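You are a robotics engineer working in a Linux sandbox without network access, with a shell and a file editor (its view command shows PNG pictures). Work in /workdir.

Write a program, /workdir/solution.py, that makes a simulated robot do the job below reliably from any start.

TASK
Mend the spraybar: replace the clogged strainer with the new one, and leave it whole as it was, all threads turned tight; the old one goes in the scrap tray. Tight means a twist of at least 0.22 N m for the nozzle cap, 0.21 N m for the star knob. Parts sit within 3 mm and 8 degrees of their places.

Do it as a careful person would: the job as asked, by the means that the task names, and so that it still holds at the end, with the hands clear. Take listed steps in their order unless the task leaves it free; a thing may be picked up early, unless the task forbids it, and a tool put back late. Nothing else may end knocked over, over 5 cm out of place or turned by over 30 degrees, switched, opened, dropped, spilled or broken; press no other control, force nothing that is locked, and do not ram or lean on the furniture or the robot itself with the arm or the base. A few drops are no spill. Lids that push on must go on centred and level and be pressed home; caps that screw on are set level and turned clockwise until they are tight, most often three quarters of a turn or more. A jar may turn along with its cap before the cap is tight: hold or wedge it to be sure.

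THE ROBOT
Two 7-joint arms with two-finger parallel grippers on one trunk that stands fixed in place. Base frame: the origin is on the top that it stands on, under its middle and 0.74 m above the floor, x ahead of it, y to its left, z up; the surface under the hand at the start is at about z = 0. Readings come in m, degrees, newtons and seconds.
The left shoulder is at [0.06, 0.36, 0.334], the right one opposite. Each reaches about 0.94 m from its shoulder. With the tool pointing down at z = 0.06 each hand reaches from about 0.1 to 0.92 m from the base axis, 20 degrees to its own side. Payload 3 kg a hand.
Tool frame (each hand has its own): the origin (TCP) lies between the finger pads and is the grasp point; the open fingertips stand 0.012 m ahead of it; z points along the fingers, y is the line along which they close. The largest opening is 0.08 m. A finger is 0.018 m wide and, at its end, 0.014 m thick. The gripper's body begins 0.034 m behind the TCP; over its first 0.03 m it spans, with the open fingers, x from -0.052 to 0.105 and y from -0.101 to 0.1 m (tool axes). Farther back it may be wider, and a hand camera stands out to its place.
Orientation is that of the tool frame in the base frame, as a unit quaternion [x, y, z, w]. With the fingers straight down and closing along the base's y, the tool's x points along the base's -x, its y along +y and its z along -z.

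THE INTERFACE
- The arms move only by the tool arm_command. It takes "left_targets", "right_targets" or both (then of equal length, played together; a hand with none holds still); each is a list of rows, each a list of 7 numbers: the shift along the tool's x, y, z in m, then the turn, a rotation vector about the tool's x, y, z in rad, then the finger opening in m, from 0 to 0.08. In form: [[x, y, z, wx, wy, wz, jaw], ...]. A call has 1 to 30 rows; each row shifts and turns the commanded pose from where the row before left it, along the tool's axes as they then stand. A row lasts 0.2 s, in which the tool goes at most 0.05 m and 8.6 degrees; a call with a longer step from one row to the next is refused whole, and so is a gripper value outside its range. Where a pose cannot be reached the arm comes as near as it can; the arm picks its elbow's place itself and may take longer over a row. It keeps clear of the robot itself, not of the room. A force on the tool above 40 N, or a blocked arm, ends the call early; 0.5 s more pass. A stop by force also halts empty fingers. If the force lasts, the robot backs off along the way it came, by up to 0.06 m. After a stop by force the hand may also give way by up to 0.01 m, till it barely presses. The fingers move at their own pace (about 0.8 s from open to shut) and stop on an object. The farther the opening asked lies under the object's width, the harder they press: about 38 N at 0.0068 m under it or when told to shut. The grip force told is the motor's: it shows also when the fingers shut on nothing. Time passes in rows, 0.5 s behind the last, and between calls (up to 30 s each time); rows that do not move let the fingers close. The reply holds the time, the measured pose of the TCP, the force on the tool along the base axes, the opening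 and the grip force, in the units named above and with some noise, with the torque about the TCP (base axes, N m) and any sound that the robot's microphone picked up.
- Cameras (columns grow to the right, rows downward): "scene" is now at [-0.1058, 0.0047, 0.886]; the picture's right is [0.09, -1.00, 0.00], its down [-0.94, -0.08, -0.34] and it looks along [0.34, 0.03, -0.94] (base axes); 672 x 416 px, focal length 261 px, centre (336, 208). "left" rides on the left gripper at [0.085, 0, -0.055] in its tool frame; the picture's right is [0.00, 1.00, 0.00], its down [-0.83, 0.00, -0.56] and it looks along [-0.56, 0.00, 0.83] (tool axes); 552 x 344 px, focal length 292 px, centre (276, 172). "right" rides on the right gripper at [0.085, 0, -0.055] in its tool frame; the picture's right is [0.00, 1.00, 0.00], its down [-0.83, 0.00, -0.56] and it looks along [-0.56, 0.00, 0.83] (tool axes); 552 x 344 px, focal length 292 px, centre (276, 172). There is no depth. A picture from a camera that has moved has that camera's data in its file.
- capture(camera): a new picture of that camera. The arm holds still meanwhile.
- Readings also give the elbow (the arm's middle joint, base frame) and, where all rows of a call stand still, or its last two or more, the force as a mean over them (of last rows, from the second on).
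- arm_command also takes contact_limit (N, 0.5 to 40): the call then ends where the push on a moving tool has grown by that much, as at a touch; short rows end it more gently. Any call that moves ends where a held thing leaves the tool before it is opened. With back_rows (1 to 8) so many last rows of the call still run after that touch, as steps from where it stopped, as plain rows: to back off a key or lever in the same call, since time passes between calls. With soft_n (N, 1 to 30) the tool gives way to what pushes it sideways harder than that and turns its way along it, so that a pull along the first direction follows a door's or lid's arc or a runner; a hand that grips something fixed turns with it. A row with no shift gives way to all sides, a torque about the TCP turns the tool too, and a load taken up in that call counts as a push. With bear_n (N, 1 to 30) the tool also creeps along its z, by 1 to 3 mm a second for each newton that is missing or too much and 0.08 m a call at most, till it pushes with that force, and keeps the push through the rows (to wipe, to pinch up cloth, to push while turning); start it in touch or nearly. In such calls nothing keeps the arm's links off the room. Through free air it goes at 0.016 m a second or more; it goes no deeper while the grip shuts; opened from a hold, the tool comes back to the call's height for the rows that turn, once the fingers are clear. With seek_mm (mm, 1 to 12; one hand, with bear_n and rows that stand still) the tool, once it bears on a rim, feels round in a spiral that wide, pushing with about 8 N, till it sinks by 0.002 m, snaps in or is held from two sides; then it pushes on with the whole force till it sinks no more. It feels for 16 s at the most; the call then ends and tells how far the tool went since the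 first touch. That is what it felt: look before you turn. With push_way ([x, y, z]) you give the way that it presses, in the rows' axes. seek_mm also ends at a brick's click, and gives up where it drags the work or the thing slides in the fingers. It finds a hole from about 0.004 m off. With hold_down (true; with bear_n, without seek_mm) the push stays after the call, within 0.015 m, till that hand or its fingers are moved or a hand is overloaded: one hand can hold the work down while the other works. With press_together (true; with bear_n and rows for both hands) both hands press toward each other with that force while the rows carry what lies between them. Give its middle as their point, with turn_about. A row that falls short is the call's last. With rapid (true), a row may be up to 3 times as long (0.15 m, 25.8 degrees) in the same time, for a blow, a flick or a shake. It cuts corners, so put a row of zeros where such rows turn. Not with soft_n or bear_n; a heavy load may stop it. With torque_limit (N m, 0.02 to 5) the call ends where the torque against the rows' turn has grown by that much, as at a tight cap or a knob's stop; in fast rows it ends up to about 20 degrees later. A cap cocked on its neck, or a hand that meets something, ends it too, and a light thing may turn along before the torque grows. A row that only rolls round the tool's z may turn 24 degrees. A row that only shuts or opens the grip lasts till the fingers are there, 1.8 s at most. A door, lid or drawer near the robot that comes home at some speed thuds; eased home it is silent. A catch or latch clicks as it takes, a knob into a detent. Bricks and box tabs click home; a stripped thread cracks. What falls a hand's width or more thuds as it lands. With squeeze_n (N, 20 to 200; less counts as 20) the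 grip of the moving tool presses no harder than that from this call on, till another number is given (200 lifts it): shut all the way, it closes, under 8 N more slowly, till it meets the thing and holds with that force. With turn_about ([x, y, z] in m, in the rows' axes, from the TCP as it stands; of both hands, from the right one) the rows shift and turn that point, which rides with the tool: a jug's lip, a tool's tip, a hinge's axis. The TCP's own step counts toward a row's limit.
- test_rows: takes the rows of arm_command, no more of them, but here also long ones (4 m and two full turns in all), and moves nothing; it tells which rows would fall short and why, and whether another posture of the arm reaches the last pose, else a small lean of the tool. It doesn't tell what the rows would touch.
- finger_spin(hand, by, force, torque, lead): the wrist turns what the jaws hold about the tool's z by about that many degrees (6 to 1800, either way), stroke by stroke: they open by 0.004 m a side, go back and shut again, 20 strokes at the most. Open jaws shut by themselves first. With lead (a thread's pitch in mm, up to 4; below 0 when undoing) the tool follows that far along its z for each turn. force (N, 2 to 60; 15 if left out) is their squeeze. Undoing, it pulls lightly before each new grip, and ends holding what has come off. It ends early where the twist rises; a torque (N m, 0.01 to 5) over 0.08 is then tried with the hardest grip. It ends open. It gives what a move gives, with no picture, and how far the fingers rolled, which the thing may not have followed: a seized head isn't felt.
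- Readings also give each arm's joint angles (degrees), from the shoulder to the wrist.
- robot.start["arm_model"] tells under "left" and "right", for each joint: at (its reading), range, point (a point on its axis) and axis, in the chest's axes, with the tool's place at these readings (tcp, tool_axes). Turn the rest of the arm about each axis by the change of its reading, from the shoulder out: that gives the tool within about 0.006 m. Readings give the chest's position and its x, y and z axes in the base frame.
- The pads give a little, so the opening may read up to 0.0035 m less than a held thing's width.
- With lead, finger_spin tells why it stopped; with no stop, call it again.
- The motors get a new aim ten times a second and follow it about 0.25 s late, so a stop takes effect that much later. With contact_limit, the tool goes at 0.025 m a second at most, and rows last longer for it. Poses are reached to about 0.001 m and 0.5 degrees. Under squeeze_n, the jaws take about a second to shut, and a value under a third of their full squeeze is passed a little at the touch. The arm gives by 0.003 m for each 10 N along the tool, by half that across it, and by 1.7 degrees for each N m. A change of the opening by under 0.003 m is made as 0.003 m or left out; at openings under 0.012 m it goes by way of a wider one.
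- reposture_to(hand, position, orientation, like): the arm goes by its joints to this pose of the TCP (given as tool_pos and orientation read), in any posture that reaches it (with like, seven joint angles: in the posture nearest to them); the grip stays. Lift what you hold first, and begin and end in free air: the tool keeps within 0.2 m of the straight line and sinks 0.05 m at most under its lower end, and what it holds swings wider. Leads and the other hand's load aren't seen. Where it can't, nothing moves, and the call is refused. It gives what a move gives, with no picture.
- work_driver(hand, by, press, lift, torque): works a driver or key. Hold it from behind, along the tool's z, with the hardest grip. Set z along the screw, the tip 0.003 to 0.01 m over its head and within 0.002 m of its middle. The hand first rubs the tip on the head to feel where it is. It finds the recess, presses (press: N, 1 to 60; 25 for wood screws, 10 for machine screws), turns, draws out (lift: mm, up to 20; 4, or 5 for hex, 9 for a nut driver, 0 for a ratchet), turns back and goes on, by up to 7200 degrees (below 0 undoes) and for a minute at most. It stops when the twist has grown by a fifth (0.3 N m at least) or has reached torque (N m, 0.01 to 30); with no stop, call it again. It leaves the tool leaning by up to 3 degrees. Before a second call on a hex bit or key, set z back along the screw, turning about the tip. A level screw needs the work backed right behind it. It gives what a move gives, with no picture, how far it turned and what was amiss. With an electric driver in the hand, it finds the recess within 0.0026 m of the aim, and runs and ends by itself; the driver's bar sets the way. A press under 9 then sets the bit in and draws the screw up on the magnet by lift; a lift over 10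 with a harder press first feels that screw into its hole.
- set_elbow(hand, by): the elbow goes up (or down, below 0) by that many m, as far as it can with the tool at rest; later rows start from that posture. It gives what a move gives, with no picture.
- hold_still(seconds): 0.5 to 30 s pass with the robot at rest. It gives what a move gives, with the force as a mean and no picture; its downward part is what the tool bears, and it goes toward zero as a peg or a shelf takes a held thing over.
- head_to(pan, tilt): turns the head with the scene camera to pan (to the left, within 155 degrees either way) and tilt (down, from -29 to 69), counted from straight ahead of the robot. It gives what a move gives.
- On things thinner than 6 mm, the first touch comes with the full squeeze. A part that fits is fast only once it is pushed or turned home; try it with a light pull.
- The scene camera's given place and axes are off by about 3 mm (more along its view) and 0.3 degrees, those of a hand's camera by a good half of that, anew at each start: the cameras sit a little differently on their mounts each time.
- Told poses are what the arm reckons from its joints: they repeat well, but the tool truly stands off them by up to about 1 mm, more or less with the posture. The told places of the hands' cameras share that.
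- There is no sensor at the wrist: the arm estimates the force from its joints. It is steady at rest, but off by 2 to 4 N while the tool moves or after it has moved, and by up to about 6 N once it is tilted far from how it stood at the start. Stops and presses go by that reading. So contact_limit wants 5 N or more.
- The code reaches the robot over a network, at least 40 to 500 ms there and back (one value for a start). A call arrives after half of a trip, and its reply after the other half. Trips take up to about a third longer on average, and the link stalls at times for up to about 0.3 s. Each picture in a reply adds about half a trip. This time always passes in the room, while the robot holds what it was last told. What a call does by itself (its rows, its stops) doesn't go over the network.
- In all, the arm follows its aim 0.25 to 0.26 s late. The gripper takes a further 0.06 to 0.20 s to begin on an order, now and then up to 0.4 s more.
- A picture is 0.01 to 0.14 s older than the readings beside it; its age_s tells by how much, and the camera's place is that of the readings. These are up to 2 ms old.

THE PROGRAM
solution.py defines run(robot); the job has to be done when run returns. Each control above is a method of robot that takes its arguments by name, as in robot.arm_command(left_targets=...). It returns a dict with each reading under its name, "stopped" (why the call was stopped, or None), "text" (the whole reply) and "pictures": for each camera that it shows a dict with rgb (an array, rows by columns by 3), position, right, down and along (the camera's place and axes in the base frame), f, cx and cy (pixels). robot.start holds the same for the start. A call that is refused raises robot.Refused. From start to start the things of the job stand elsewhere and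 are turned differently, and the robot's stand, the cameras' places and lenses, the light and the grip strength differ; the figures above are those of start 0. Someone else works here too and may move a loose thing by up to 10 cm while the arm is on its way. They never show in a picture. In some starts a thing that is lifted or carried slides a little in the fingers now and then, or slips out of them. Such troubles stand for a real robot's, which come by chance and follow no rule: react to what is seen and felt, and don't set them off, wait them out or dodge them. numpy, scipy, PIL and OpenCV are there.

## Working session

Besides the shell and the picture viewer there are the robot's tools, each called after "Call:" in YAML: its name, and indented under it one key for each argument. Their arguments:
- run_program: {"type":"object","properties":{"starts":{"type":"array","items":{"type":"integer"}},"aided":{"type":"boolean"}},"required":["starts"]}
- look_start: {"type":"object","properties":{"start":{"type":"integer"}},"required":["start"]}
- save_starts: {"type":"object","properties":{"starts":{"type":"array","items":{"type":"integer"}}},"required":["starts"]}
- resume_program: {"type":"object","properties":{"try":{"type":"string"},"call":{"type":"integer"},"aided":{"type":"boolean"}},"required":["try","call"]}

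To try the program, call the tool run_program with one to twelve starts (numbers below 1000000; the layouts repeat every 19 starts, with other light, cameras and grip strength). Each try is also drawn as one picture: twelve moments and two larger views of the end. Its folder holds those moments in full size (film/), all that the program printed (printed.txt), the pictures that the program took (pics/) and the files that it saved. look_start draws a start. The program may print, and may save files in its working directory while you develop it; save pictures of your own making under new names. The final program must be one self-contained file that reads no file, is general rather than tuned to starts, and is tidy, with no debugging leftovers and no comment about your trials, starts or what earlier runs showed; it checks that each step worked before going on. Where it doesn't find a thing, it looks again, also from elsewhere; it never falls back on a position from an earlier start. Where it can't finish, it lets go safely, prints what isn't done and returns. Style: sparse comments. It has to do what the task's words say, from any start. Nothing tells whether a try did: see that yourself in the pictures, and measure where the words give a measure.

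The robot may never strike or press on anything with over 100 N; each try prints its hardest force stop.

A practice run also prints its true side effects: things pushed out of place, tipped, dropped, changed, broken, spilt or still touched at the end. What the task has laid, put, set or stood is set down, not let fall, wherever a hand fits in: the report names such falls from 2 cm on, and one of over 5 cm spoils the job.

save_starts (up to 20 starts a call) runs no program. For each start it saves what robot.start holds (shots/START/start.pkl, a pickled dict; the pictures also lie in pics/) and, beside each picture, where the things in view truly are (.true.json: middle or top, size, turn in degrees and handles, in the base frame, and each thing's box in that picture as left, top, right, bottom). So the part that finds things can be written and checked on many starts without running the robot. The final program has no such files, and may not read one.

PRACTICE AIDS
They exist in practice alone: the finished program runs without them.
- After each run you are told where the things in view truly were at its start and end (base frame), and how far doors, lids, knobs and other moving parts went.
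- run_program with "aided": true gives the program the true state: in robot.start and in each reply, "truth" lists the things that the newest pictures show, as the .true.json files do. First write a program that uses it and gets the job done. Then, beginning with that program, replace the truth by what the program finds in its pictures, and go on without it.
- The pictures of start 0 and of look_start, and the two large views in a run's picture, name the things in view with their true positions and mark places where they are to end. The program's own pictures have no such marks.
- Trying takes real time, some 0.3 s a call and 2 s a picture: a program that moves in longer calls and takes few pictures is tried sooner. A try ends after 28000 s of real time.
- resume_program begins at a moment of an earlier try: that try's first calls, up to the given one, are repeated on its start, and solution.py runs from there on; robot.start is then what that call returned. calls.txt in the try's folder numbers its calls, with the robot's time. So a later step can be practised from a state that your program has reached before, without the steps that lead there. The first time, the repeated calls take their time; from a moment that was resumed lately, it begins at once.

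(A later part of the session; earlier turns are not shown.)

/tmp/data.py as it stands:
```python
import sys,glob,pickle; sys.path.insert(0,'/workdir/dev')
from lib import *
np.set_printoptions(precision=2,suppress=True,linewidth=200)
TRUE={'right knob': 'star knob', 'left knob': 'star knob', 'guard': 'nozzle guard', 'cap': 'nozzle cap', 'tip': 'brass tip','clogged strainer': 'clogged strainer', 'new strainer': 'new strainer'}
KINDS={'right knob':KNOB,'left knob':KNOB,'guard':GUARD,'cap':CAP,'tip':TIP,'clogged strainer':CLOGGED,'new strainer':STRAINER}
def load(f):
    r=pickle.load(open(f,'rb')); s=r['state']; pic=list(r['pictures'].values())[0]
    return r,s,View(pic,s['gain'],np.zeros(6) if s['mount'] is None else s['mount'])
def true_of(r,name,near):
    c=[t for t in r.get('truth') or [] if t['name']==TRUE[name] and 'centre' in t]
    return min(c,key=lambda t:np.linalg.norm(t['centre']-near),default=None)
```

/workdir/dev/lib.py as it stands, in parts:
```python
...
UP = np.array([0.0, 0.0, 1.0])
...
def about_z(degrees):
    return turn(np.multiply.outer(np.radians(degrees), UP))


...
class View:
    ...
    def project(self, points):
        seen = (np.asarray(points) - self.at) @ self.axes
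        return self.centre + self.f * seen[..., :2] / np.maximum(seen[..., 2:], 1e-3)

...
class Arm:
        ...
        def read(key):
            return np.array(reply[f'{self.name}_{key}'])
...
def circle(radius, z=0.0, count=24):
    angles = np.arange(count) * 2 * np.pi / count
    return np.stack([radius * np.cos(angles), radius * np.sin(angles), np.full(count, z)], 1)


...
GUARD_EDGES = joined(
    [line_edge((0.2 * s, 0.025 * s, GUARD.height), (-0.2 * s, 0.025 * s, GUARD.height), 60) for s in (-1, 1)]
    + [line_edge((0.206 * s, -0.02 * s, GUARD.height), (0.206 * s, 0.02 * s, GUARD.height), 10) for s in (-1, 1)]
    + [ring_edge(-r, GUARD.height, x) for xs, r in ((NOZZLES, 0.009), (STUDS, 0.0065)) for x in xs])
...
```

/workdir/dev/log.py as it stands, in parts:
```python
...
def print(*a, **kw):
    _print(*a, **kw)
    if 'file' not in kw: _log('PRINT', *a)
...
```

Call:
run_program:
  starts: [0,4,18,5]
  aided: true

```text
start 0: the program ran to its end; ended at 1356 s after 382 calls; force stops 0; side effects: none; picture: runs/024_start0/film.png
truly, at the start (base frame, m): new strainer middle [0.202, 0.363, 0.017], turned 37.0 degrees; nozzle guard middle [0.21, 0.0, 0.089], turned -90.0 degrees; star knob middle [0.21, 0.188, 0.105], turned -90.0 degrees; star knob middle [0.21, -0.188, 0.105], turned -90.0 degrees; scrap tray top [0.21, -0.335, 0.004], turned -90.0 degrees; leaflet middle [0.454, 0.014, 0.133], turned -78.0 degrees; penetrating oil can middle [0.64, -0.55, 0.099], turned -96.0 degrees
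truly, at the end (base frame, m): brass tip middle [0.21, -0.135, 0.09], turned -90.0 degrees; nozzle guard middle [0.209, -0.001, 0.089], turned -90.0 degrees; nozzle cap middle [0.21, -0.135, 0.075], turned -90.0 degrees; star knob middle [0.21, 0.188, 0.105], turned -30.0 degrees; star knob middle [0.21, -0.188, 0.105], turned -42.0 degrees; clogged strainer middle [0.235, -0.338, 0.021], turned -60.0 degrees; scrap tray top [0.21, -0.335, 0.004], turned -90.0 degrees; leaflet middle [0.454, 0.014, 0.133], turned -78.0 degrees; strainer block middle [0.2, 0.29, 0.015], turned -90.0 degrees

start 4: the program ran to its end; ended at 2434 s after 558 calls; force stops 0; side effects: none; picture: runs/024_start4/film.png
truly, at the start (base frame, m): new strainer middle [0.21, 0.078, 0.017], turned 91.0 degrees; brass tip middle [0.31, 0.145, 0.09], turned -90.0 degrees; brass tip middle [0.31, 0.055, 0.09], turned -90.0 degrees; brass tip middle [0.31, -0.035, 0.09], turned -90.0 degrees; nozzle guard middle [0.31, 0.1, 0.089], turned -90.0 degrees; star knob middle [0.31, 0.288, 0.105], turned -90.0 degrees; star knob middle [0.31, -0.088, 0.105], turned -90.0 degrees; scrap tray top [0.31, -0.235, 0.004], turned -90.0 degrees; leaflet middle [0.635, 0.126, 0.133], turned -71.0 degrees; strainer block middle [0.3, 0.39, 0.015], turned -90.0 degrees; scrap tray middle [0.31, -0.235, 0.014], turned -90.0 degrees
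truly, at the end (base frame, m): brass tip middle [0.31, 0.235, 0.09], turned -90.0 degrees; brass tip middle [0.311, 0.145, 0.09], turned -102.0 degrees; brass tip middle [0.31, 0.055, 0.09], turned -90.0 degrees; brass tip middle [0.31, -0.035, 0.09], turned -90.0 degrees; nozzle guard middle [0.31, 0.1, 0.089], turned -90.0 degrees; nozzle cap middle [0.31, -0.035, 0.075], turned -90.0 degrees; star knob middle [0.31, 0.288, 0.105], turned -98.0 degrees; star knob middle [0.44, -0.08, 0.009], turned -88.0 degrees; clogged strainer middle [0.3, -0.226, 0.013], turned -140.0 degrees; scrap tray top [0.31, -0.235, 0.004], turned -90.0 degrees; scrap tray middle [0.31, -0.235, 0.014], turned -90.0 degrees
the clogged strainer slipped out
the tip slipped out
Stopped: the left knob does not go home. Not done: fit the left knob; fit the right knob

start 18: the program ran to its end; ended at 1546 s after 403 calls; force stops 0; side effects: none; picture: runs/024_start18/film.png
truly, at the start (base frame, m): brass tip middle [0.26, 0.065, 0.09], turned -90.0 degrees; nozzle guard middle [0.26, 0.2, 0.089], turned -90.0 degrees; star knob middle [0.26, 0.388, 0.105], turned -90.0 degrees; star knob middle [0.26, 0.012, 0.105], turned -90.0 degrees; leaflet middle [0.457, 0.281, 0.133], turned -78.0 degrees; strainer block middle [0.25, 0.49, 0.015], turned -90.0 degrees
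truly, at the end (base frame, m): brass tip middle [0.26, 0.065, 0.09], turned -90.0 degrees; nozzle guard middle [0.26, 0.201, 0.089], turned -90.0 degrees; nozzle cap middle [0.26, 0.065, 0.075], turned -90.0 degrees; star knob middle [0.26, 0.388, 0.105], turned -173.0 degrees; star knob middle [0.26, 0.012, 0.105], turned -73.0 degrees; clogged strainer middle [0.284, -0.119, 0.021], turned 75.0 degrees; scrap tray top [0.26, -0.135, 0.004], turned -90.0 degrees; leaflet middle [0.457, 0.281, 0.133], turned -78.0 degrees

start 5: the program ran to its end; ended at 648 s after 90 calls; force stops 0; side effects: none; picture: runs/024_start5/film.png
truly, at the start (base frame, m): brass tip middle [0.21, 0.185, 0.09], turned -90.0 degrees; new strainer middle [0.183, 0.314, 0.017], turned 159.0 degrees; brass tip middle [0.21, 0.095, 0.09], turned -90.0 degrees; brass tip middle [0.21, 0.005, 0.09], turned -90.0 degrees; brass tip middle [0.21, -0.085, 0.09], turned -90.0 degrees; nozzle guard middle [0.21, 0.05, 0.089], turned -90.0 degrees; star knob middle [0.21, 0.238, 0.105], turned -90.0 degrees; star knob middle [0.21, -0.138, 0.105], turned -90.0 degrees; penetrating oil can middle [0.64, -0.5, 0.099], turned -96.0 degrees; leaflet middle [0.454, 0.132, 0.133], turned -99.0 degrees; scrap tray middle [0.21, -0.285, 0.014], turned -90.0 degrees
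truly, at the end (base frame, m): new strainer middle [0.183, 0.314, 0.017], turned 159.0 degrees; brass tip middle [0.21, 0.095, 0.09], turned -90.0 degrees; brass tip middle [0.21, 0.005, 0.09], turned -90.0 degrees; brass tip middle [0.21, -0.085, 0.09], turned -90.0 degrees; nozzle guard middle [0.21, 0.05, 0.089], turned -90.0 degrees; nozzle cap middle [0.21, 0.005, 0.075], turned -90.0 degrees; nozzle cap middle [0.21, -0.085, 0.075], turned -90.0 degrees; star knob middle [0.21, 0.238, 0.111], turned -99.0 degrees; star knob middle [0.341, -0.16, 0.009], turned -108.0 degrees; scrap tray middle [0.21, -0.285, 0.014], turned -90.0 degrees; leaflet middle [0.454, 0.132, 0.133], turned -99.0 degrees
Stopped: the left knob does not come off. Not done: take off the left knob; take off the guard; take off the cap; take out the tip; put the clogged strainer in the tray; fit the new strainer; fit the tip; fit the cap; fit the guard; fit the left knob; fit the right knob
```

```bash
cd /workdir && cut -c1-220 runs/024_start0/log.txt
```

```text
[0    0] == STEP 0 find the spraybar
[16   29] spot tray True [ 0.21  -0.338  0.   ] 
[16   29] spot block True [0.2   0.289 0.   ] 
[16   29] spot new strainer True [0.202 0.361 0.   ] 
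[16   29] == STEP 1 take off the right knob
[31   55] calibrated left [ 0.5  1.2 -0.9] [ 0.2102 -0.1873  0.096 ]
[38   60]    spin -1080 z 0.1119 -> 0.1152 ['fingers rolled: -800.0']
[39  123]    spin -1080 z 0.1152 -> 0.1182 ['fingers rolled: -900.0']
[40  200]    spin -1080 z 0.1182 -> 0.1255 ['fingers rolled: -540.0', 'stopped: it has come off its thread and is still held']
[47  248]    ? test (row 8: the arm would meet the robot's body; short by 0.019 m and 3.0 degrees; another posture of the arm reac
[48  248]    ? test (row 8: the arm would meet the robot's body; short by 0.019 m and 3.0 degrees; another posture of the arm reac
[49  248]    ? test (row 12: the arm would meet the robot's body; short by 0.008 m and 1.0 degrees; another posture of the arm rea
[53  252] hold right knob l [ 0.32  -0.22   0.032] yaw 21 tilt 0 roll -0 op 0.0310 dz 1.4 err [-0.1 -0.3 -0.1] lean 0/1
[61  261] spot right knob True [ 0.322 -0.22   0.   ] err [-0.9 -0.8  0. ] lean 0/0
[61  261] == STEP 2 take off the left knob
[80  296] calibrated right [ 0.3 -0.3  0.4] [0.2093 0.1883 0.096 ]
[87  302]    spin -1080 z 0.1127 -> 0.1172 ['fingers rolled: -920.0']
[88  369]    spin -1080 z 0.1172 -> 0.1196 ['fingers rolled: -720.0']
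[89  431]    spin -1080 z 0.1196 -> 0.1267 ['fingers rolled: -540.0', 'stopped: it has come off its thread and is still held']
[101  491] hold left knob r [0.32  0.28  0.032] yaw -24 tilt 1 roll -0 op 0.0302 dz 3.2 err [-0.6  0.1  1.1] lean 0/0
[106  496] spot left knob True [0.319 0.28  0.   ] err [ 0.6 -0.3  0. ] lean 0/0
[106  496] == STEP 3 take off the guard
[108  501] hover guard ('r [ 0.211 -0.001  0.129] yaw 90 tilt -0 roll -0', 'jaw 0.062', '', '')
[128  523] hold guard r [ 0.44  -0.498  0.034] yaw 90 tilt 1 roll -0 op 0.0497 dz 1.2 err [-0.3 -0.2 -0.3] lean 0/0
[133  529] lowered guard short by -2.2
[136  531] spot guard True [ 0.44 -0.5   0.  ] err [0.3 0.5 0. ] lean 0/0
[136  531] == STEP 4 take off the cap
[139  540] spot new strainer False
[151  549]    spin -1080 z 0.0841 -> 0.0962 ['fingers rolled: -920.0', 'stopped: it has come off its thread and is still held']
[164  630] hold cap r [0.121 0.099 0.04 ] yaw 6 tilt 0 roll -0 op 0.0328 dz 0.6 err [ 0.6 -0.3  0.3] lean 0/0
[172  638] spot cap True [0.12 0.1  0.  ] err [0.3 0.1 0. ] lean 0/0
[172  638] == STEP 5 take out the tip
[174  642] hover tip ('r [0.209 0.046 0.134] yaw 105 tilt 0 roll 0', 'jaw 0.025', '', '')
[193  657] hold tip r [ 0.301 -0.02   0.038] yaw -14 tilt -0 roll -0 op 0.0122 dz 0.5 err [-0.3 -1.   0.4] lean 0/0
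[201  665] spot tip True [ 0.3   -0.021  0.   ] err [ 0.3 -0.1  0. ] lean 0/0
[201  665] == STEP 6 put the clogged strainer in the tray
[208  683] hover clogged strainer ('l [0.209 0.046 0.122] yaw 150 tilt -0 roll -0', 'jaw 0.033', '', '')
[219  698] spot tray True [ 0.209 -0.334  0.   ] err [ 1.3 -0.8  0. ] lean 0/0
[221  699] hold clogged strainer l [ 0.234 -0.337  0.06 ] yaw 180 tilt 1 roll 0 op 0.0202 dz 0.4 err [0.8 0.2 0.3] lean 0/0
[229  708] spot clogged strainer True [ 0.231 -0.337  0.   ] err [ 3.8 -0.7  4. ] lean 0/0
[229  708] == STEP 7 fit the new strainer
[237  730] hover new strainer ('r [0.205 0.362 0.07 ] yaw -180 tilt -27 roll 0', 'jaw 0.033', '', '')
[238  730] spot new strainer True [0.202 0.363 0.   ] err [-0.3 -0.   0. ] lean 0/0
[249  742] hold new strainer r [0.213 0.045 0.125] yaw 180 tilt -27 roll -0 op 0.0202 dz -3.4 err [ 0.1  0.1 -0.2] lean 0/1
[254  750] lowered new strainer short by 2.2
[257  752] on seat new strainer True dz 0.2 err [ 0.8 -1.  -0.2] lean 0/0
[257  752] == STEP 8 fit the tip
[259  760] hover tip ('r [ 0.3   -0.02   0.056] yaw -15 tilt 0 roll 0', 'jaw 0.025', '', '')
[260  760] spot tip True [ 0.3   -0.021  0.   ] err [ 0.3 -0.3  0. ] lean 0/0
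[271  771] hold tip r [0.21  0.046 0.119] yaw 0 tilt -0 roll 0 op 0.0122 dz 0.3 err [ 0.4 -0.5  0.8] lean 0/0
[279  780] on seat tip True dz 1.0 err [ 0.8  0.1 -1. ] lean 0/0
[279  780] == STEP 9 fit the cap
[281  783] hover cap ('r [0.118 0.1   0.058] yaw 0 tilt 0 roll 0', 'jaw 0.046', '', '')
[282  783] spot cap True [0.12 0.1  0.  ] err [ 0.3  0.2 -0. ] lean 0/0
[293  794] hold cap r [0.21  0.046 0.14 ] yaw -0 tilt 0 roll 0 op 0.0331 dz 0.6 err [0.1 0.  0.7] lean 0/0
[298  802] lowered cap short by 2.6
[299  802]    spin 1080 z 0.0952 -> 0.0878 ['fingers rolled: 970.0']
[300  870]    spin 1080 z 0.0878 -> 0.0865 ['fingers rolled: 220.0', 'stopped: the twist at the wrist rose to the torque asked for']
[300  911] tight cap True
[302  912] on seat cap True dz -0.4 err [ 0.8 -1.   0.4] lean 0/0
[302  912] == STEP 10 fit the guard
[305  923] hover guard ('r [ 0.44  -0.5    0.051] yaw 90 tilt 0 roll -0', 'jaw 0.062', '', '')
[306  923] spot guard True [ 0.44  -0.501  0.   ] err [0.3 0.6 0. ] lean 0/0
[318  942] hold guard r [0.213 0.    0.137] yaw 90 tilt -1 roll 0 op 0.0497 dz 1.3 err [0.  0.9 0.8] lean 0/0
[323  949] lowered guard short by 11.0
[324  949] hold guard r [0.209 0.    0.109] yaw 90 tilt 0 roll 0 op 0.0497 dz 0.7 err [-0.4  1.  -0.7] lean 0/0
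[325  949]    ! seat outer ['the right tool went since the first touch: [-0.0004, -0.0027, -0.0003]', 'stopped in row 3 (right hand): it sank and bears again, or is held from two sides; the com']
[326  957] hold guard r [ 0.209 -0.002  0.097] yaw 90 tilt -0 roll 0 op 0.0497 dz 0.5 err [-0.2  0.3 -0.2] lean 0/0
[329  960] on seat guard True dz -0.4 err [-0.7 -1.5  0.4] lean 0/0
[329  960] == STEP 11 fit the left knob
[331  964] hover left knob ('r [0.319 0.281 0.05 ] yaw -15 tilt 0 roll 0', 'jaw 0.043', '', '')
[332  964] spot left knob True [0.32 0.28 0.  ] err [ 0.5 -0.2  0. ] lean 0/0
[340  973] hold left knob r [0.21  0.188 0.136] yaw -0 tilt 0 roll 0 op 0.0313 dz -0.1 err [-0.7 -0.   0.2] lean 0/0
[346  979]    spin 1080 z 0.1194 -> 0.1155 ['fingers rolled: 950.0']
[347 1043]    spin 1080 z 0.1155 -> 0.1124 ['fingers rolled: 900.0']
[348 1109]    spin 1080 z 0.1124 -> 0.1102 ['fingers rolled: 312.0', 'stopped: the twist at the wrist rose to the torque asked for']
[348 1146] tight left knob True
[350 1147] on seat left knob True dz -0.1 err [ 0.7 -0.3  0.1] lean 0/0
[350 1147] == STEP 12 fit the right knob
[357 1166] hover right knob ('l [ 0.321 -0.22   0.051] yaw 165 tilt -0 roll -0', 'jaw 0.043', '', '')
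[358 1166] spot right knob True [ 0.32 -0.22  0.  ] err [ 0.6 -1.1  0. ] lean 0/0
[369 1177] hold right knob l [ 0.209 -0.187  0.135] yaw -180 tilt 0 roll 0 op 0.0313 dz -0.0 err [ 0.5 -0.3 -0. ] lean 0/0
[375 1183]    spin 1080 z 0.1191 -> 0.1158 ['fingers rolled: 1020.0']
[376 1249]    spin 1080 z 0.1158 -> 0.1124 ['fingers rolled: 900.0']
[377 1312]    spin 1080 z 0.1124 -> 0.1107 ['fingers rolled: 260.0', 'stopped: the twist at the wrist rose to the torque asked for']
[377 1349] tight right knob True
[379 1350] on seat right knob True dz -0.1 err [-0.2 -0.7  0.1] lean 0/0
[382 1356] cpu 20 s
```

```bash
cd /workdir && cut -c1-250 runs/024_start5/log.txt; cut -c1-220 runs/024_start4/log.txt | tail -120
```

```text
[0    0] == STEP 0 find the spraybar
[16   32] spot tray True [ 0.21  -0.286  0.   ] 
[16   32] spot block True [0.197 0.371 0.   ] 
[16   32] spot new strainer True [0.184 0.316 0.   ] 
[16   32] == STEP 1 take off the right knob
[30   58] calibrated left [ 0.8  0.5 -0.6] [ 0.2095 -0.1383  0.096 ]
[37   65]    spin -1080 z 0.1128 -> 0.1163 ['fingers rolled: -910.0']
[38  133]    spin -1080 z 0.1163 -> 0.1188 ['fingers rolled: -720.0']
[39  196]    spin -1080 z 0.1188 -> 0.1256 ['fingers rolled: -540.0', 'stopped: it has come off its thread and is still held']
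[50  250] hold right knob l [ 0.341 -0.16   0.032] yaw 26 tilt 0 roll 0 op 0.0302 dz 4.8 err [0.  0.8 0.4] lean 0/3
[57  259] spot right knob True [ 0.341 -0.16   0.   ] err [0.1 0.1 0. ] lean 0/0
[57  259] == STEP 2 take off the left knob
[76  301] calibrated right [-0.5 -0.2  0.5] [0.2101 0.2382 0.096 ]
[83  308]    spin -1080 z 0.1117 -> 0.1136 ['fingers rolled: -350.0']
[84  370]    spin -1080 z 0.1136 -> 0.1147 ['fingers rolled: -360.0']
[85  437]    spin -1080 z 0.1147 -> 0.1157 ['fingers rolled: -360.0']
[86  505]    spin -1080 z 0.1157 -> 0.1176 ['fingers rolled: -360.0']
[87  573]    spin -1080 z 0.1176 -> 0.1195 ['fingers rolled: -360.0']
[87  641] PRINT Stopped: the left knob does not come off. Not done: take off the left knob; take off the guard; take off the cap; take out the tip; put the clogged strainer in the tray; fit the new strainer; fit the tip; fit the cap; fit the guard; f
[90  648] cpu 3 s
[38  127]    spin -1080 z 0.1151 -> 0.1176 ['fingers rolled: -720.0']
[39  190]    spin -1080 z 0.1176 -> 0.1233 ['fingers rolled: -540.0', 'stopped: it has come off its thread and is still held']
[51  243] hold right knob l [ 0.44  -0.08   0.032] yaw 40 tilt 0 roll -0 op 0.0306 dz -0.4 err [-0.4  0.   0.3] lean 0/0
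[59  252] spot right knob True [ 0.44 -0.08  0.  ] err [0.1 0.4 0. ] lean 0/0
[59  252] == STEP 2 take off the left knob
[79  293] calibrated right [-0.6 -0.1 -0.3] [0.3109 0.2874 0.096 ]
[86  299]    spin -1080 z 0.1116 -> 0.1146 ['fingers rolled: -990.0']
[87  370]    spin -1080 z 0.1146 -> 0.1164 ['fingers rolled: -720.0']
[88  434]    spin -1080 z 0.1164 -> 0.1238 ['fingers rolled: -540.0', 'stopped: it has come off its thread and is still held']
[100  488] hold left knob r [0.399 0.301 0.032] yaw -134 tilt -0 roll 0 op 0.0303 dz -0.8 err [-0.4  0.1 -0. ] lean 0/1
[108  497] spot left knob True [0.4 0.3 0. ] err [-0.9  1.   0. ] lean 0/0
[108  497] == STEP 3 take off the guard
[110  502] hover guard ('r [0.311 0.099 0.131] yaw 90 tilt 0 roll -0', 'jaw 0.062', '', '')
[129  519] hold guard r [ 0.52  -0.199  0.029] yaw 90 tilt 0 roll -0 op 0.0496 dz -1.9 err [-0.6  1.9 -0.8] lean 0/0
[137  529] spot guard True [ 0.52  -0.199  0.   ] err [-0.4  1.9  0. ] lean 0/0
[137  529] == STEP 4 take off the cap
[140  535] spot new strainer True [0.21  0.078 0.   ] err [-0.3 -0.3  0. ] lean 0/0
[152  546]    spin -1080 z 0.0846 -> 0.0976 ['fingers rolled: -1000.0', 'stopped: it has come off its thread and is still held']
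[164  623] hold cap r [0.42  0.14  0.041] yaw -155 tilt 1 roll 0 op 0.0329 dz 0.0 err [-0.9  0.6 -0.8] lean 0/0
[170  630] spot cap True [0.42  0.139 0.   ] err [-0.5  1.5  0. ] lean 0/0
[170  630] == STEP 5 take out the tip
[172  637] hover tip ('r [0.312 0.146 0.135] yaw 14 tilt 0 roll 0', 'jaw 0.025', '', '')
[191  651] hold tip r [0.22  0.2   0.037] yaw 16 tilt -0 roll 0 op 0.0122 dz 1.7 err [-2.   0.4  0.2] lean 0/0
[199  660] spot tip True [0.22 0.2  0.  ] err [-1.8  0.5  0. ] lean 0/0
[199  660] == STEP 6 put the clogged strainer in the tray
[201  664] hover clogged strainer ('r [0.314 0.145 0.122] yaw 60 tilt 8 roll 0', 'jaw 0.033', '', '')
[211  674]    ! go go_best ['stopped in row 5 (right hand): the held thing left the tool; the commanded pose is now the']
[211  676] PRINT the clogged strainer slipped out
[215  679] spot clogged strainer False
[218  681] spot clogged strainer False
[221  683] spot clogged strainer False
[224  687] spot clogged strainer True [0.47  0.138 0.007] err [-1.  -1.4 -0.2] lean 82/81
[231  704] hover clogged strainer ('l [0.505 0.143 0.05 ] yaw 8 tilt -8 roll -0', 'jaw 0.033', '', '')
[232  704] spot clogged strainer True [0.47  0.136 0.007] err [-0.3  0.4 -0.2] lean 82/81
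[241  714] hold clogged strainer l [0.504 0.142 0.029] yaw 10 tilt -8 roll -0 op 0.0199 dz -33.9 err [-1.3  0.4  1.4] lean 82/82
[245  723] spot tray True [ 0.31  -0.236  0.   ] err [-0.3  0.8  0. ] lean 0/0
[247  725] hold clogged strainer l [ 0.289 -0.209  0.036] yaw 120 tilt -8 roll -0 op 0.0199 dz -34.3 err [ 1.2 -1.7  0.4] lean 82/82
[255  733] spot clogged strainer True [ 0.307 -0.24   0.011] err [ 1.  -1.1 -0.2] lean 82/81
[255  733] == STEP 7 fit the new strainer
[262  759] hover new strainer ('r [0.21  0.078 0.072] yaw 15 tilt -0 roll -0', 'jaw 0.033', '', '')
[263  759] spot new strainer True [0.21  0.077 0.   ] err [-0.   0.7  0. ] lean 0/0
[274  771] hold new strainer r [0.313 0.145 0.126] yaw -0 tilt 0 roll 0 op 0.0201 dz -1.8 err [-0.3  0.4 -1.3] lean 0/1
[282  782] on seat new strainer True dz 0.0 err [-1.   0.4  0. ] lean 0/0
[282  782] == STEP 8 fit the tip
[284  785] hover tip ('r [0.221 0.201 0.056] yaw 14 tilt 0 roll -0', 'jaw 0.025', '', '')
[285  785] spot tip True [0.22 0.2  0.  ] err [-1.5  0.6  0. ] lean 0/0
[293  793]    ! move shift ['stopped in row 2 (right hand): the held thing left the tool; the commanded pose is now the']
[293  795] PRINT the tip slipped out
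[297  799] spot tip True [0.22  0.201 0.   ] err [-1.7 -0.4  0. ] lean 0/0
[297  799] spot block True [0.304 0.395 0.   ] err [-4.2 -5.5  0. ] lean 0/0
[299  804] hover tip ('r [0.22  0.201 0.056] yaw 15 tilt 0 roll 0', 'jaw 0.025', '', '')
[300  804] spot tip True [0.22 0.2  0.  ] err [-1.6  0.7  0. ] lean 0/0
[311  815] hold tip r [0.314 0.145 0.117] yaw -0 tilt 0 roll 0 op 0.0123 dz -0.9 err [-0.6  0.2 -0.8] lean 0/0
[319  824] on seat tip True dz 1.2 err [-0.9  0.3 -1.2] lean 0/0
[319  824] == STEP 9 fit the cap
[321  831] hover cap ('r [0.419 0.14  0.059] yaw 150 tilt -0 roll 0', 'jaw 0.046', '', '')
[322  831] spot cap True [0.419 0.139 0.   ] err [0.1 1.5 0. ] lean 0/0
[333  843] hold cap r [0.311 0.145 0.14 ] yaw 180 tilt 0 roll 0 op 0.0331 dz 0.8 err [-0.7  0.  -0.2] lean 0/0
[336  849]    spin 1080 z 0.0926 -> 0.0865 ['fingers rolled: 928.0', 'stopped: the twist at the wrist rose to the torque asked for']
[336  915] tight cap True
[338  916] on seat cap True dz 0.4 err [-1.9  0.3 -0.4] lean 0/0
[338  916] == STEP 10 fit the guard
[340  922] hover guard ('r [ 0.52  -0.2    0.051] yaw 89 tilt -0 roll -0', 'jaw 0.062', '', '')
[341  922] spot guard True [ 0.52  -0.199  0.   ] err [-0.5  2.   0. ] lean 0/0
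[352  937] hold guard r [0.31  0.1   0.136] yaw 90 tilt -1 roll 0 op 0.0496 dz -0.2 err [-1.2  2.5  0.1] lean 1/1
[357  945] lowered guard short by 11.8
[358  945] hold guard r [0.31  0.101 0.108] yaw 90 tilt -0 roll 0 op 0.0496 dz -0.2 err [-1.3  1.7 -0.2] lean 0/0
[359  945]    ! seat outer ['the right tool went since the first touch: [0.0005, -0.0028, -0.0009]']
[360  964] hold guard r [0.311 0.098 0.096] yaw 92 tilt -1 roll 0 op 0.0499 dz -1.6 err [-1.2  3.4 -0.8] lean 2/0
[363  967] on seat guard True dz 1.2 err [-0.1  0.5 -1.2] lean 0/0
[363  967] == STEP 11 fit the left knob
[365  972] hover left knob ('r [0.392 0.301 0.048] yaw -133 tilt 0 roll -0', 'jaw 0.043', '', '')
[366  972] spot left knob True [0.4 0.3 0. ] err [-1.2  1.1  0. ] lean 0/0
[377  985] hold left knob r [0.311 0.287 0.136] yaw -180 tilt 0 roll -0 op 0.0306 dz -0.2 err [-0.7  1.  -0.7] lean 0/0
[383  991]    spin 1080 z 0.1192 -> 0.1174 ['fingers rolled: 1080.0']
[384 1058]    spin 1080 z 0.1174 -> 0.1154 ['fingers rolled: 950.0']
[385 1124]    spin 1080 z 0.1154 -> 0.1157 ['fingers rolled: 135.0', 'stopped: the twist at the wrist rose to the torque asked for']
[385 1150] tight left knob False
[387 1151] on seat left knob True dz 0.1 err [-0.9  0.6 -0.1] lean 0/0
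[396 1160]    spin -1080 z 0.1127 -> 0.1159 ['fingers rolled: -990.0']
[397 1230]    spin -1080 z 0.1159 -> 0.1182 ['fingers rolled: -720.0']
[398 1294]    spin -1080 z 0.1182 -> 0.1244 ['fingers rolled: -540.0', 'stopped: it has come off its thread and is still held']
[411 1353] hold left knob r [0.2   0.2   0.032] yaw -14 tilt 0 roll -0 op 0.0304 dz 0.8 err [-1.5 -0.2 -0.9] lean 0/2
[419 1362] spot left knob True [0.2 0.2 0. ] err [-1.3  0.9  0. ] lean 0/0
[421 1364] hover left knob ('r [0.2   0.199 0.05 ] yaw 0 tilt -0 roll -0', 'jaw 0.043', '', '')
[422 1364] spot left knob True [0.201 0.2   0.   ] err [-1.6  0.8  0. ] lean 0/0
[433 1376] hold left knob r [0.311 0.286 0.137] yaw -0 tilt -0 roll 0 op 0.0313 dz -0.3 err [-1.7  0.6 -0.6] lean 0/0
[439 1383]    spin 1080 z 0.1195 -> 0.1182 ['fingers rolled: 950.0']
[440 1447]    spin 1080 z 0.1182 -> 0.1172 ['fingers rolled: 900.0']
[441 1511]    spin 1080 z 0.1172 -> 0.1167 ['fingers rolled: 312.0', 'stopped: the twist at the wrist rose to the torque asked for']
[441 1548] tight left knob False
[443 1550] on seat left knob True dz 0.1 err [-0.9  0.6 -0.1] lean 0/0
[452 1559]    spin -1080 z 0.1127 -> 0.1152 ['fingers rolled: -990.0']
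[453 1631]    spin -1080 z 0.1152 -> 0.1176 ['fingers rolled: -720.0']
[454 1694]    spin -1080 z 0.1176 -> 0.1243 ['fingers rolled: -540.0', 'stopped: it has come off its thread and is still held']
[467 1754] hold left knob r [0.201 0.2   0.032] yaw -13 tilt 0 roll 0 op 0.0304 dz -0.0 err [-1.3  0.3 -0.8] lean 0/1
[475 1763] spot left knob True [0.201 0.201 0.   ] err [-1.5  0.5 -0. ] lean 0/0
[477 1766] hover left knob ('r [0.2  0.2  0.05] yaw -0 tilt -0 roll -0', 'jaw 0.043', '', '')
[478 1766] spot left knob True [0.2   0.201 0.   ] err [-1.1  0.1 -0. ] lean 0/0
[489 1778] hold left knob r [0.311 0.286 0.136] yaw -0 tilt -1 roll -0 op 0.0313 dz 0.3 err [-2.1  0.5  0.2] lean 0/0
[495 1785]    spin 1080 z 0.1196 -> 0.1194 ['fingers rolled: 950.0']
[496 1850]    spin 1080 z 0.1194 -> 0.1170 ['fingers rolled: 900.0']
[497 1914]    spin 1080 z 0.1170 -> 0.1157 ['fingers rolled: 429.0', 'stopped: the twist at the wrist rose to the torque asked for']
[497 1986] tight left knob False
[499 1987] on seat left knob True dz 0.1 err [-0.9  0.6 -0.1] lean 0/0
[508 2000]    spin -1080 z 0.1120 -> 0.1149 ['fingers rolled: -990.0']
[509 2072]    spin -1080 z 0.1149 -> 0.1171 ['fingers rolled: -720.0']
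[510 2136]    spin -1080 z 0.1171 -> 0.1228 ['fingers rolled: -540.0', 'stopped: it has come off its thread and is still held']
[523 2197] hold left knob r [0.2   0.2   0.032] yaw -13 tilt 0 roll 0 op 0.0304 dz -1.0 err [-2.   0.3  0.2] lean 0/1
[531 2206] spot left knob True [0.2 0.2 0. ] err [-1.9  0.2  0. ] lean 0/0
[533 2208] hover left knob ('r [0.2   0.199 0.048] yaw -0 tilt -0 roll -0', 'jaw 0.043', '', '')
[534 2208] spot left knob True [0.2 0.2 0. ] err [-1.7 -0.1  0. ] lean 0/0
[545 2220] hold left knob r [0.311 0.286 0.137] yaw -1 tilt 0 roll 0 op 0.0313 dz 0.4 err [-2.7  0.5  0.6] lean 0/0
[551 2226]    spin 1080 z 0.1194 -> 0.1187 ['fingers rolled: 950.0']
[552 2290]    spin 1080 z 0.1187 -> 0.1171 ['fingers rolled: 900.0']
[553 2354]    spin 1080 z 0.1171 -> 0.1163 ['fingers rolled: 444.0', 'stopped: the twist at the wrist rose to the torque asked for']
[553 2427] tight left knob False
[555 2428] on seat left knob True dz 0.3 err [-0.9  0.6 -0.3] lean 0/0
[555 2428] PRINT Stopped: the left knob does not go home. Not done: fit the left knob; fit the right knob
[558 2434] cpu 25 s
```

```bash
cd /workdir && cut -c1-200 runs/024_start18/log.txt | grep -v "spin\|spot .* True"; sed -n 83,86p runs/024_start5/calls.txt | cut -c1-300; python - <<'E'
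import pickle,glob,numpy as np
for f in sorted(glob.glob('/workdir/runs/024_start5/s*.pkl'))[-5:]:
    r=pickle.load(open(f,'rb')); s=r['state']; print(f[-22:],s['p'],np.degrees(np.arctan2(-s['R'][0,1],s['R'][1,1])).round())
E
```

```text
[0    0] == STEP 0 find the spraybar
[16   28] == STEP 1 take off the right knob
[30   48] calibrated left [ 1.1 -0.5 -1.2] [0.2601 0.0107 0.096 ]
[51  236] hold right knob l [ 0.4   -0.04   0.032] yaw 36 tilt -0 roll -0 op 0.0303 dz -1.2 err [-0.7  0.5 -0.7] lean 0/1
[59  244] == STEP 2 take off the left knob
[79  280] calibrated right [ 1.4 -0.6  1. ] [0.26   0.3875 0.096 ]
[103  613] hold left knob r [0.139 0.18  0.032] yaw -21 tilt 0 roll 0 op 0.0303 dz 1.4 err [ 0.2  0.3 -0.5] lean 0/1
[111  620] == STEP 3 take off the guard
[113  625] hover guard ('r [0.259 0.199 0.131] yaw 90 tilt 0 roll -0', 'jaw 0.062', '', '')
[133  645] hold guard r [ 0.499 -0.2    0.03 ] yaw 90 tilt -0 roll 0 op 0.0496 dz -0.5 err [ 0.   0.7 -0.5] lean 0/0
[141  653] == STEP 4 take off the cap
[144  659] spot new strainer False
[170  766] hold cap r [0.161 0.08  0.04 ] yaw -10 tilt 0 roll -0 op 0.0330 dz 1.0 err [-0.5 -0.1 -0.5] lean 0/0
[178  773] == STEP 5 take out the tip
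[181  782] hover tip ('r [0.26  0.243 0.135] yaw -105 tilt 0 roll 0', 'jaw 0.025', '', '')
[200  796] hold tip r [0.34  0.04  0.037] yaw 165 tilt -1 roll 0 op 0.0122 dz -0.1 err [ 0.6 -0.6  0.4] lean 0/1
[208  804] == STEP 6 put the clogged strainer in the tray
[210  808] hover clogged strainer ('r [0.258 0.244 0.123] yaw -105 tilt 0 roll 0', 'jaw 0.033', '', '')
[223  824] hold clogged strainer r [ 0.285 -0.118  0.058] yaw 60 tilt 0 roll 0 op 0.0201 dz -0.3 err [-0.7 -1.1  0.6] lean 0/1
[231  832] == STEP 7 fit the new strainer
[238  850] hover new strainer ('l [0.152 0.504 0.052] yaw 88 tilt 45 roll -0', 'jaw 0.028', 'TIGHT', 'relay')
[241  852] hover new strainer ('l [0.156 0.495 0.07 ] yaw 58 tilt 45 roll -0', 'jaw 0.033', '', '')
[253  865] hold new strainer l [0.267 0.245 0.124] yaw 0 tilt 46 roll -0 op 0.0201 dz -9.3 err [-0.7  0.4 -2.2] lean 0/1
[258  872] lowered new strainer short by 5.8
[261  874] on seat new strainer True dz 3.4 err [ 1.2  1.  -3.4] lean 0/0
[268  893] hover new strainer ('r [0.258 0.243 0.125] yaw -165 tilt -0 roll 0', 'jaw 0.033', '', '')
[276  901] hold new strainer r [0.258 0.244 0.127] yaw -180 tilt -0 roll -0 op 0.0201 dz 3.8 err [ 1.1 -0.   0.4] lean 0/0
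[284  910] on seat new strainer True dz -0.8 err [1.  0.9 0.8] lean 0/0
[284  910] == STEP 8 fit the tip
[286  914] hover tip ('r [0.339 0.038 0.054] yaw 165 tilt -0 roll -0', 'jaw 0.025', '', '')
[298  925] hold tip r [0.259 0.244 0.118] yaw 180 tilt 0 roll 0 op 0.0122 dz -1.2 err [ 0.2  0.1 -0.2] lean 0/0
[306  934] on seat tip True dz 0.4 err [ 0.1 -0.  -0.4] lean 0/0
[306  934] == STEP 9 fit the cap
[308  941] hover cap ('r [0.16  0.079 0.056] yaw -15 tilt 0 roll 0', 'jaw 0.046', '', '')
[320  952] hold cap r [0.259 0.244 0.141] yaw -0 tilt 0 roll 0 op 0.0333 dz 0.2 err [-0.6  0.6 -0.5] lean 0/0
[327 1063] tight cap True
[329 1064] on seat cap True dz 0.8 err [ 1.   1.  -0.8] lean 0/0
[329 1064] == STEP 10 fit the guard
[331 1071] hover guard ('r [ 0.5   -0.201  0.05 ] yaw 90 tilt -0 roll -0', 'jaw 0.062', '', '')
[342 1087] hold guard r [0.261 0.2   0.134] yaw 90 tilt -0 roll -0 op 0.0496 dz -0.5 err [ 0.6  1.1 -0.5] lean 0/0
[350 1097] on seat guard True dz 1.0 err [-0.1  1.9 -1. ] lean 0/0
[350 1097] == STEP 11 fit the left knob
[352 1102] hover left knob ('r [0.141 0.179 0.051] yaw -15 tilt -0 roll -0', 'jaw 0.043', '', '')
[362 1118] hold left knob r [0.26  0.387 0.136] yaw -180 tilt -0 roll 0 op 0.0306 dz 1.0 err [ 0.9 -0.1  0.4] lean 0/0
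[369 1335] tight left knob True
[371 1336] on seat left knob True dz 0.3 err [ 0.   0.5 -0.3] lean 0/0
[371 1336] == STEP 12 fit the right knob
[378 1356] hover right knob ('l [ 0.401 -0.04   0.051] yaw -165 tilt -0 roll 0', 'jaw 0.043', '', '')
[390 1367] hold right knob l [0.259 0.01  0.136] yaw -179 tilt 0 roll -0 op 0.0309 dz -0.1 err [ 0.7  1.  -0.6] lean 0/0
[398 1539] tight right knob True
[400 1541] on seat right knob True dz 0.1 err [-0.1  1.3 -0.1] lean 0/0
[403 1546] cpu 20 s
83 370.2 s finger_spin
84 437.3 s finger_spin
85 504.8 s finger_spin
86 572.6 s finger_spin
art5/s057_set_down.pkl [ 0.34   -0.1595  0.0537] 26.0
rt5/s067_calibrate.pkl [0.2126 0.2378 0.1739] 135.0
rt5/s070_calibrate.pkl [0.2101 0.2381 0.1381] 30.0
rt5/s073_calibrate.pkl [0.2098 0.2382 0.1379] -120.0
rt5/s076_calibrate.pkl [0.2099 0.2368 0.1382] 135.0
```

View /workdir/runs/024_start5/film.png

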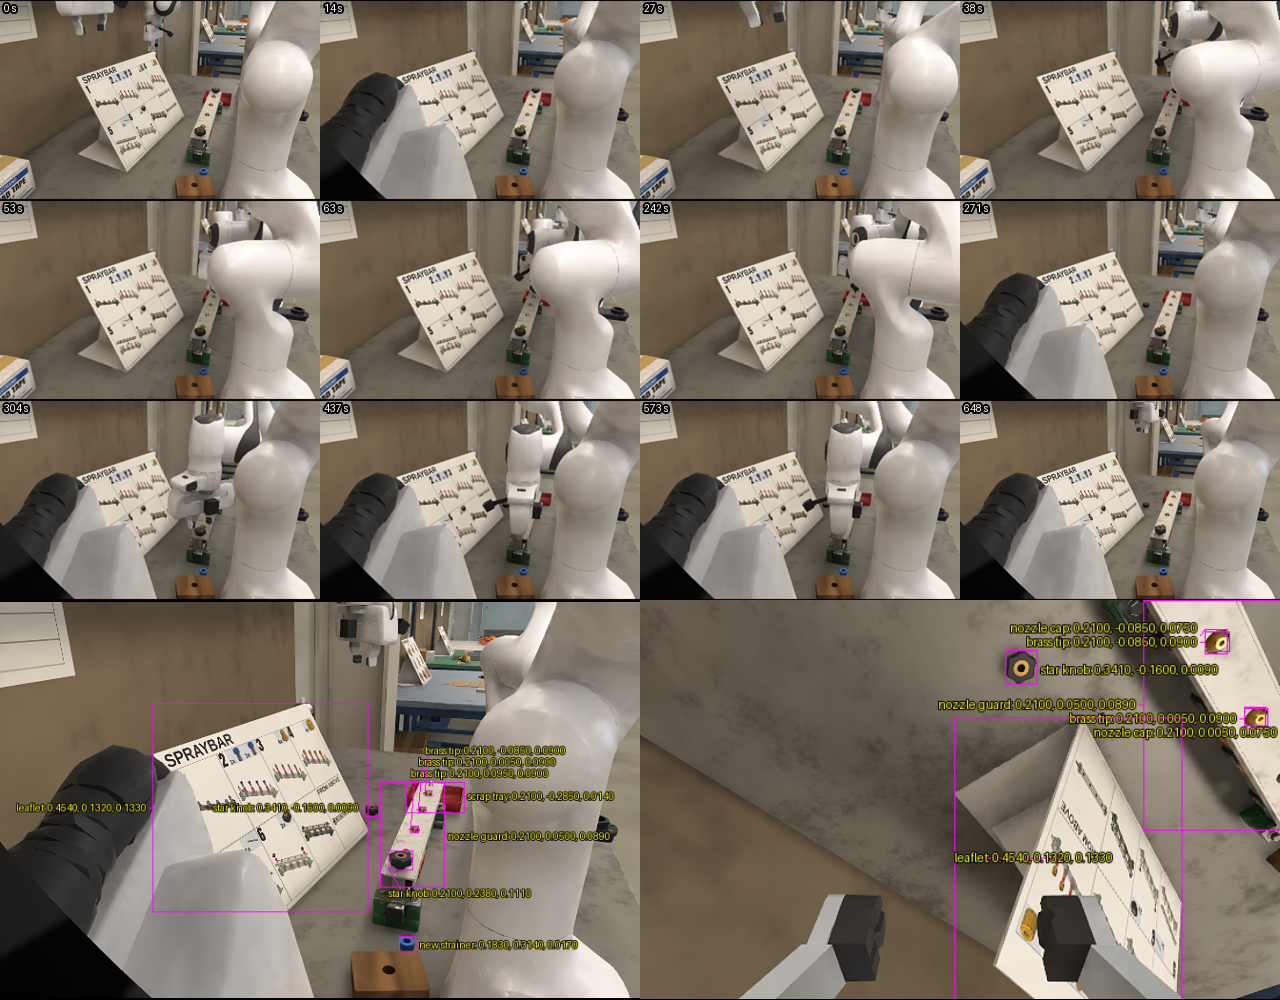

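```bash
cd /workdir && cat > /tmp/g.py <<'E'
exec(open('/tmp/data.py').read())
from PIL import Image
ims=[]
for f in ['runs/024_start4/s352_look_at_hold.pkl','runs/024_start4/s341_take.pkl']:
    r,s,v=load(f); pic=list(r['pictures'].values())[0]
    t=true_of(r,'guard',s['p']); print(t)
    ax=about_z(t['turned']+180 if 'turned' in t else 90)
    foot=np.array(t['centre'])-0.007*UP
    im=cv2.resize(np.ascontiguousarray(pic['rgb']),None,fx=4,fy=4,interpolation=cv2.INTER_CUBIC)
    for q in v.project(foot+GUARD_EDGES[0]@ax.T): cv2.circle(im,tuple(((q+0.5)*4).astype(int)),1,(255,0,255),-1)
    ims.append(im[:1300,700:1500])
Image.fromarray(np.hstack(ims)).save('/tmp/a.png')
E
python /tmp/g.py; python - <<'E'
import re
print(open('/workdir/runs/024_start5/log.txt').read()[:0])
E
grep -n "fingers rolled" -r runs/*/printed.txt | head -3
```

```text
{'name': 'nozzle guard', 'centre': [0.309, 0.101, 0.129], 'size': [0.412, 0.05, 0.013], 'yaw': -90.0, 'tilt': 1, 'foot_top_z': [0.12, 0.137]}
{'name': 'nozzle guard', 'centre': [0.52, -0.197, 0.007], 'size': [0.412, 0.05, 0.013], 'yaw': -90.0, 'tilt': 0, 'foot_top_z': [0.0, 0.013]}

runs/005_start4/printed.txt:12:      ['fingers rolled: -540.0', 'strokes: 4']
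runs/005_start4/printed.txt:15:      ['fingers rolled: -540.0', 'strokes: 4']
runs/005_start4/printed.txt:18:      ['fingers rolled: -540.0', 'strokes: 4']
```

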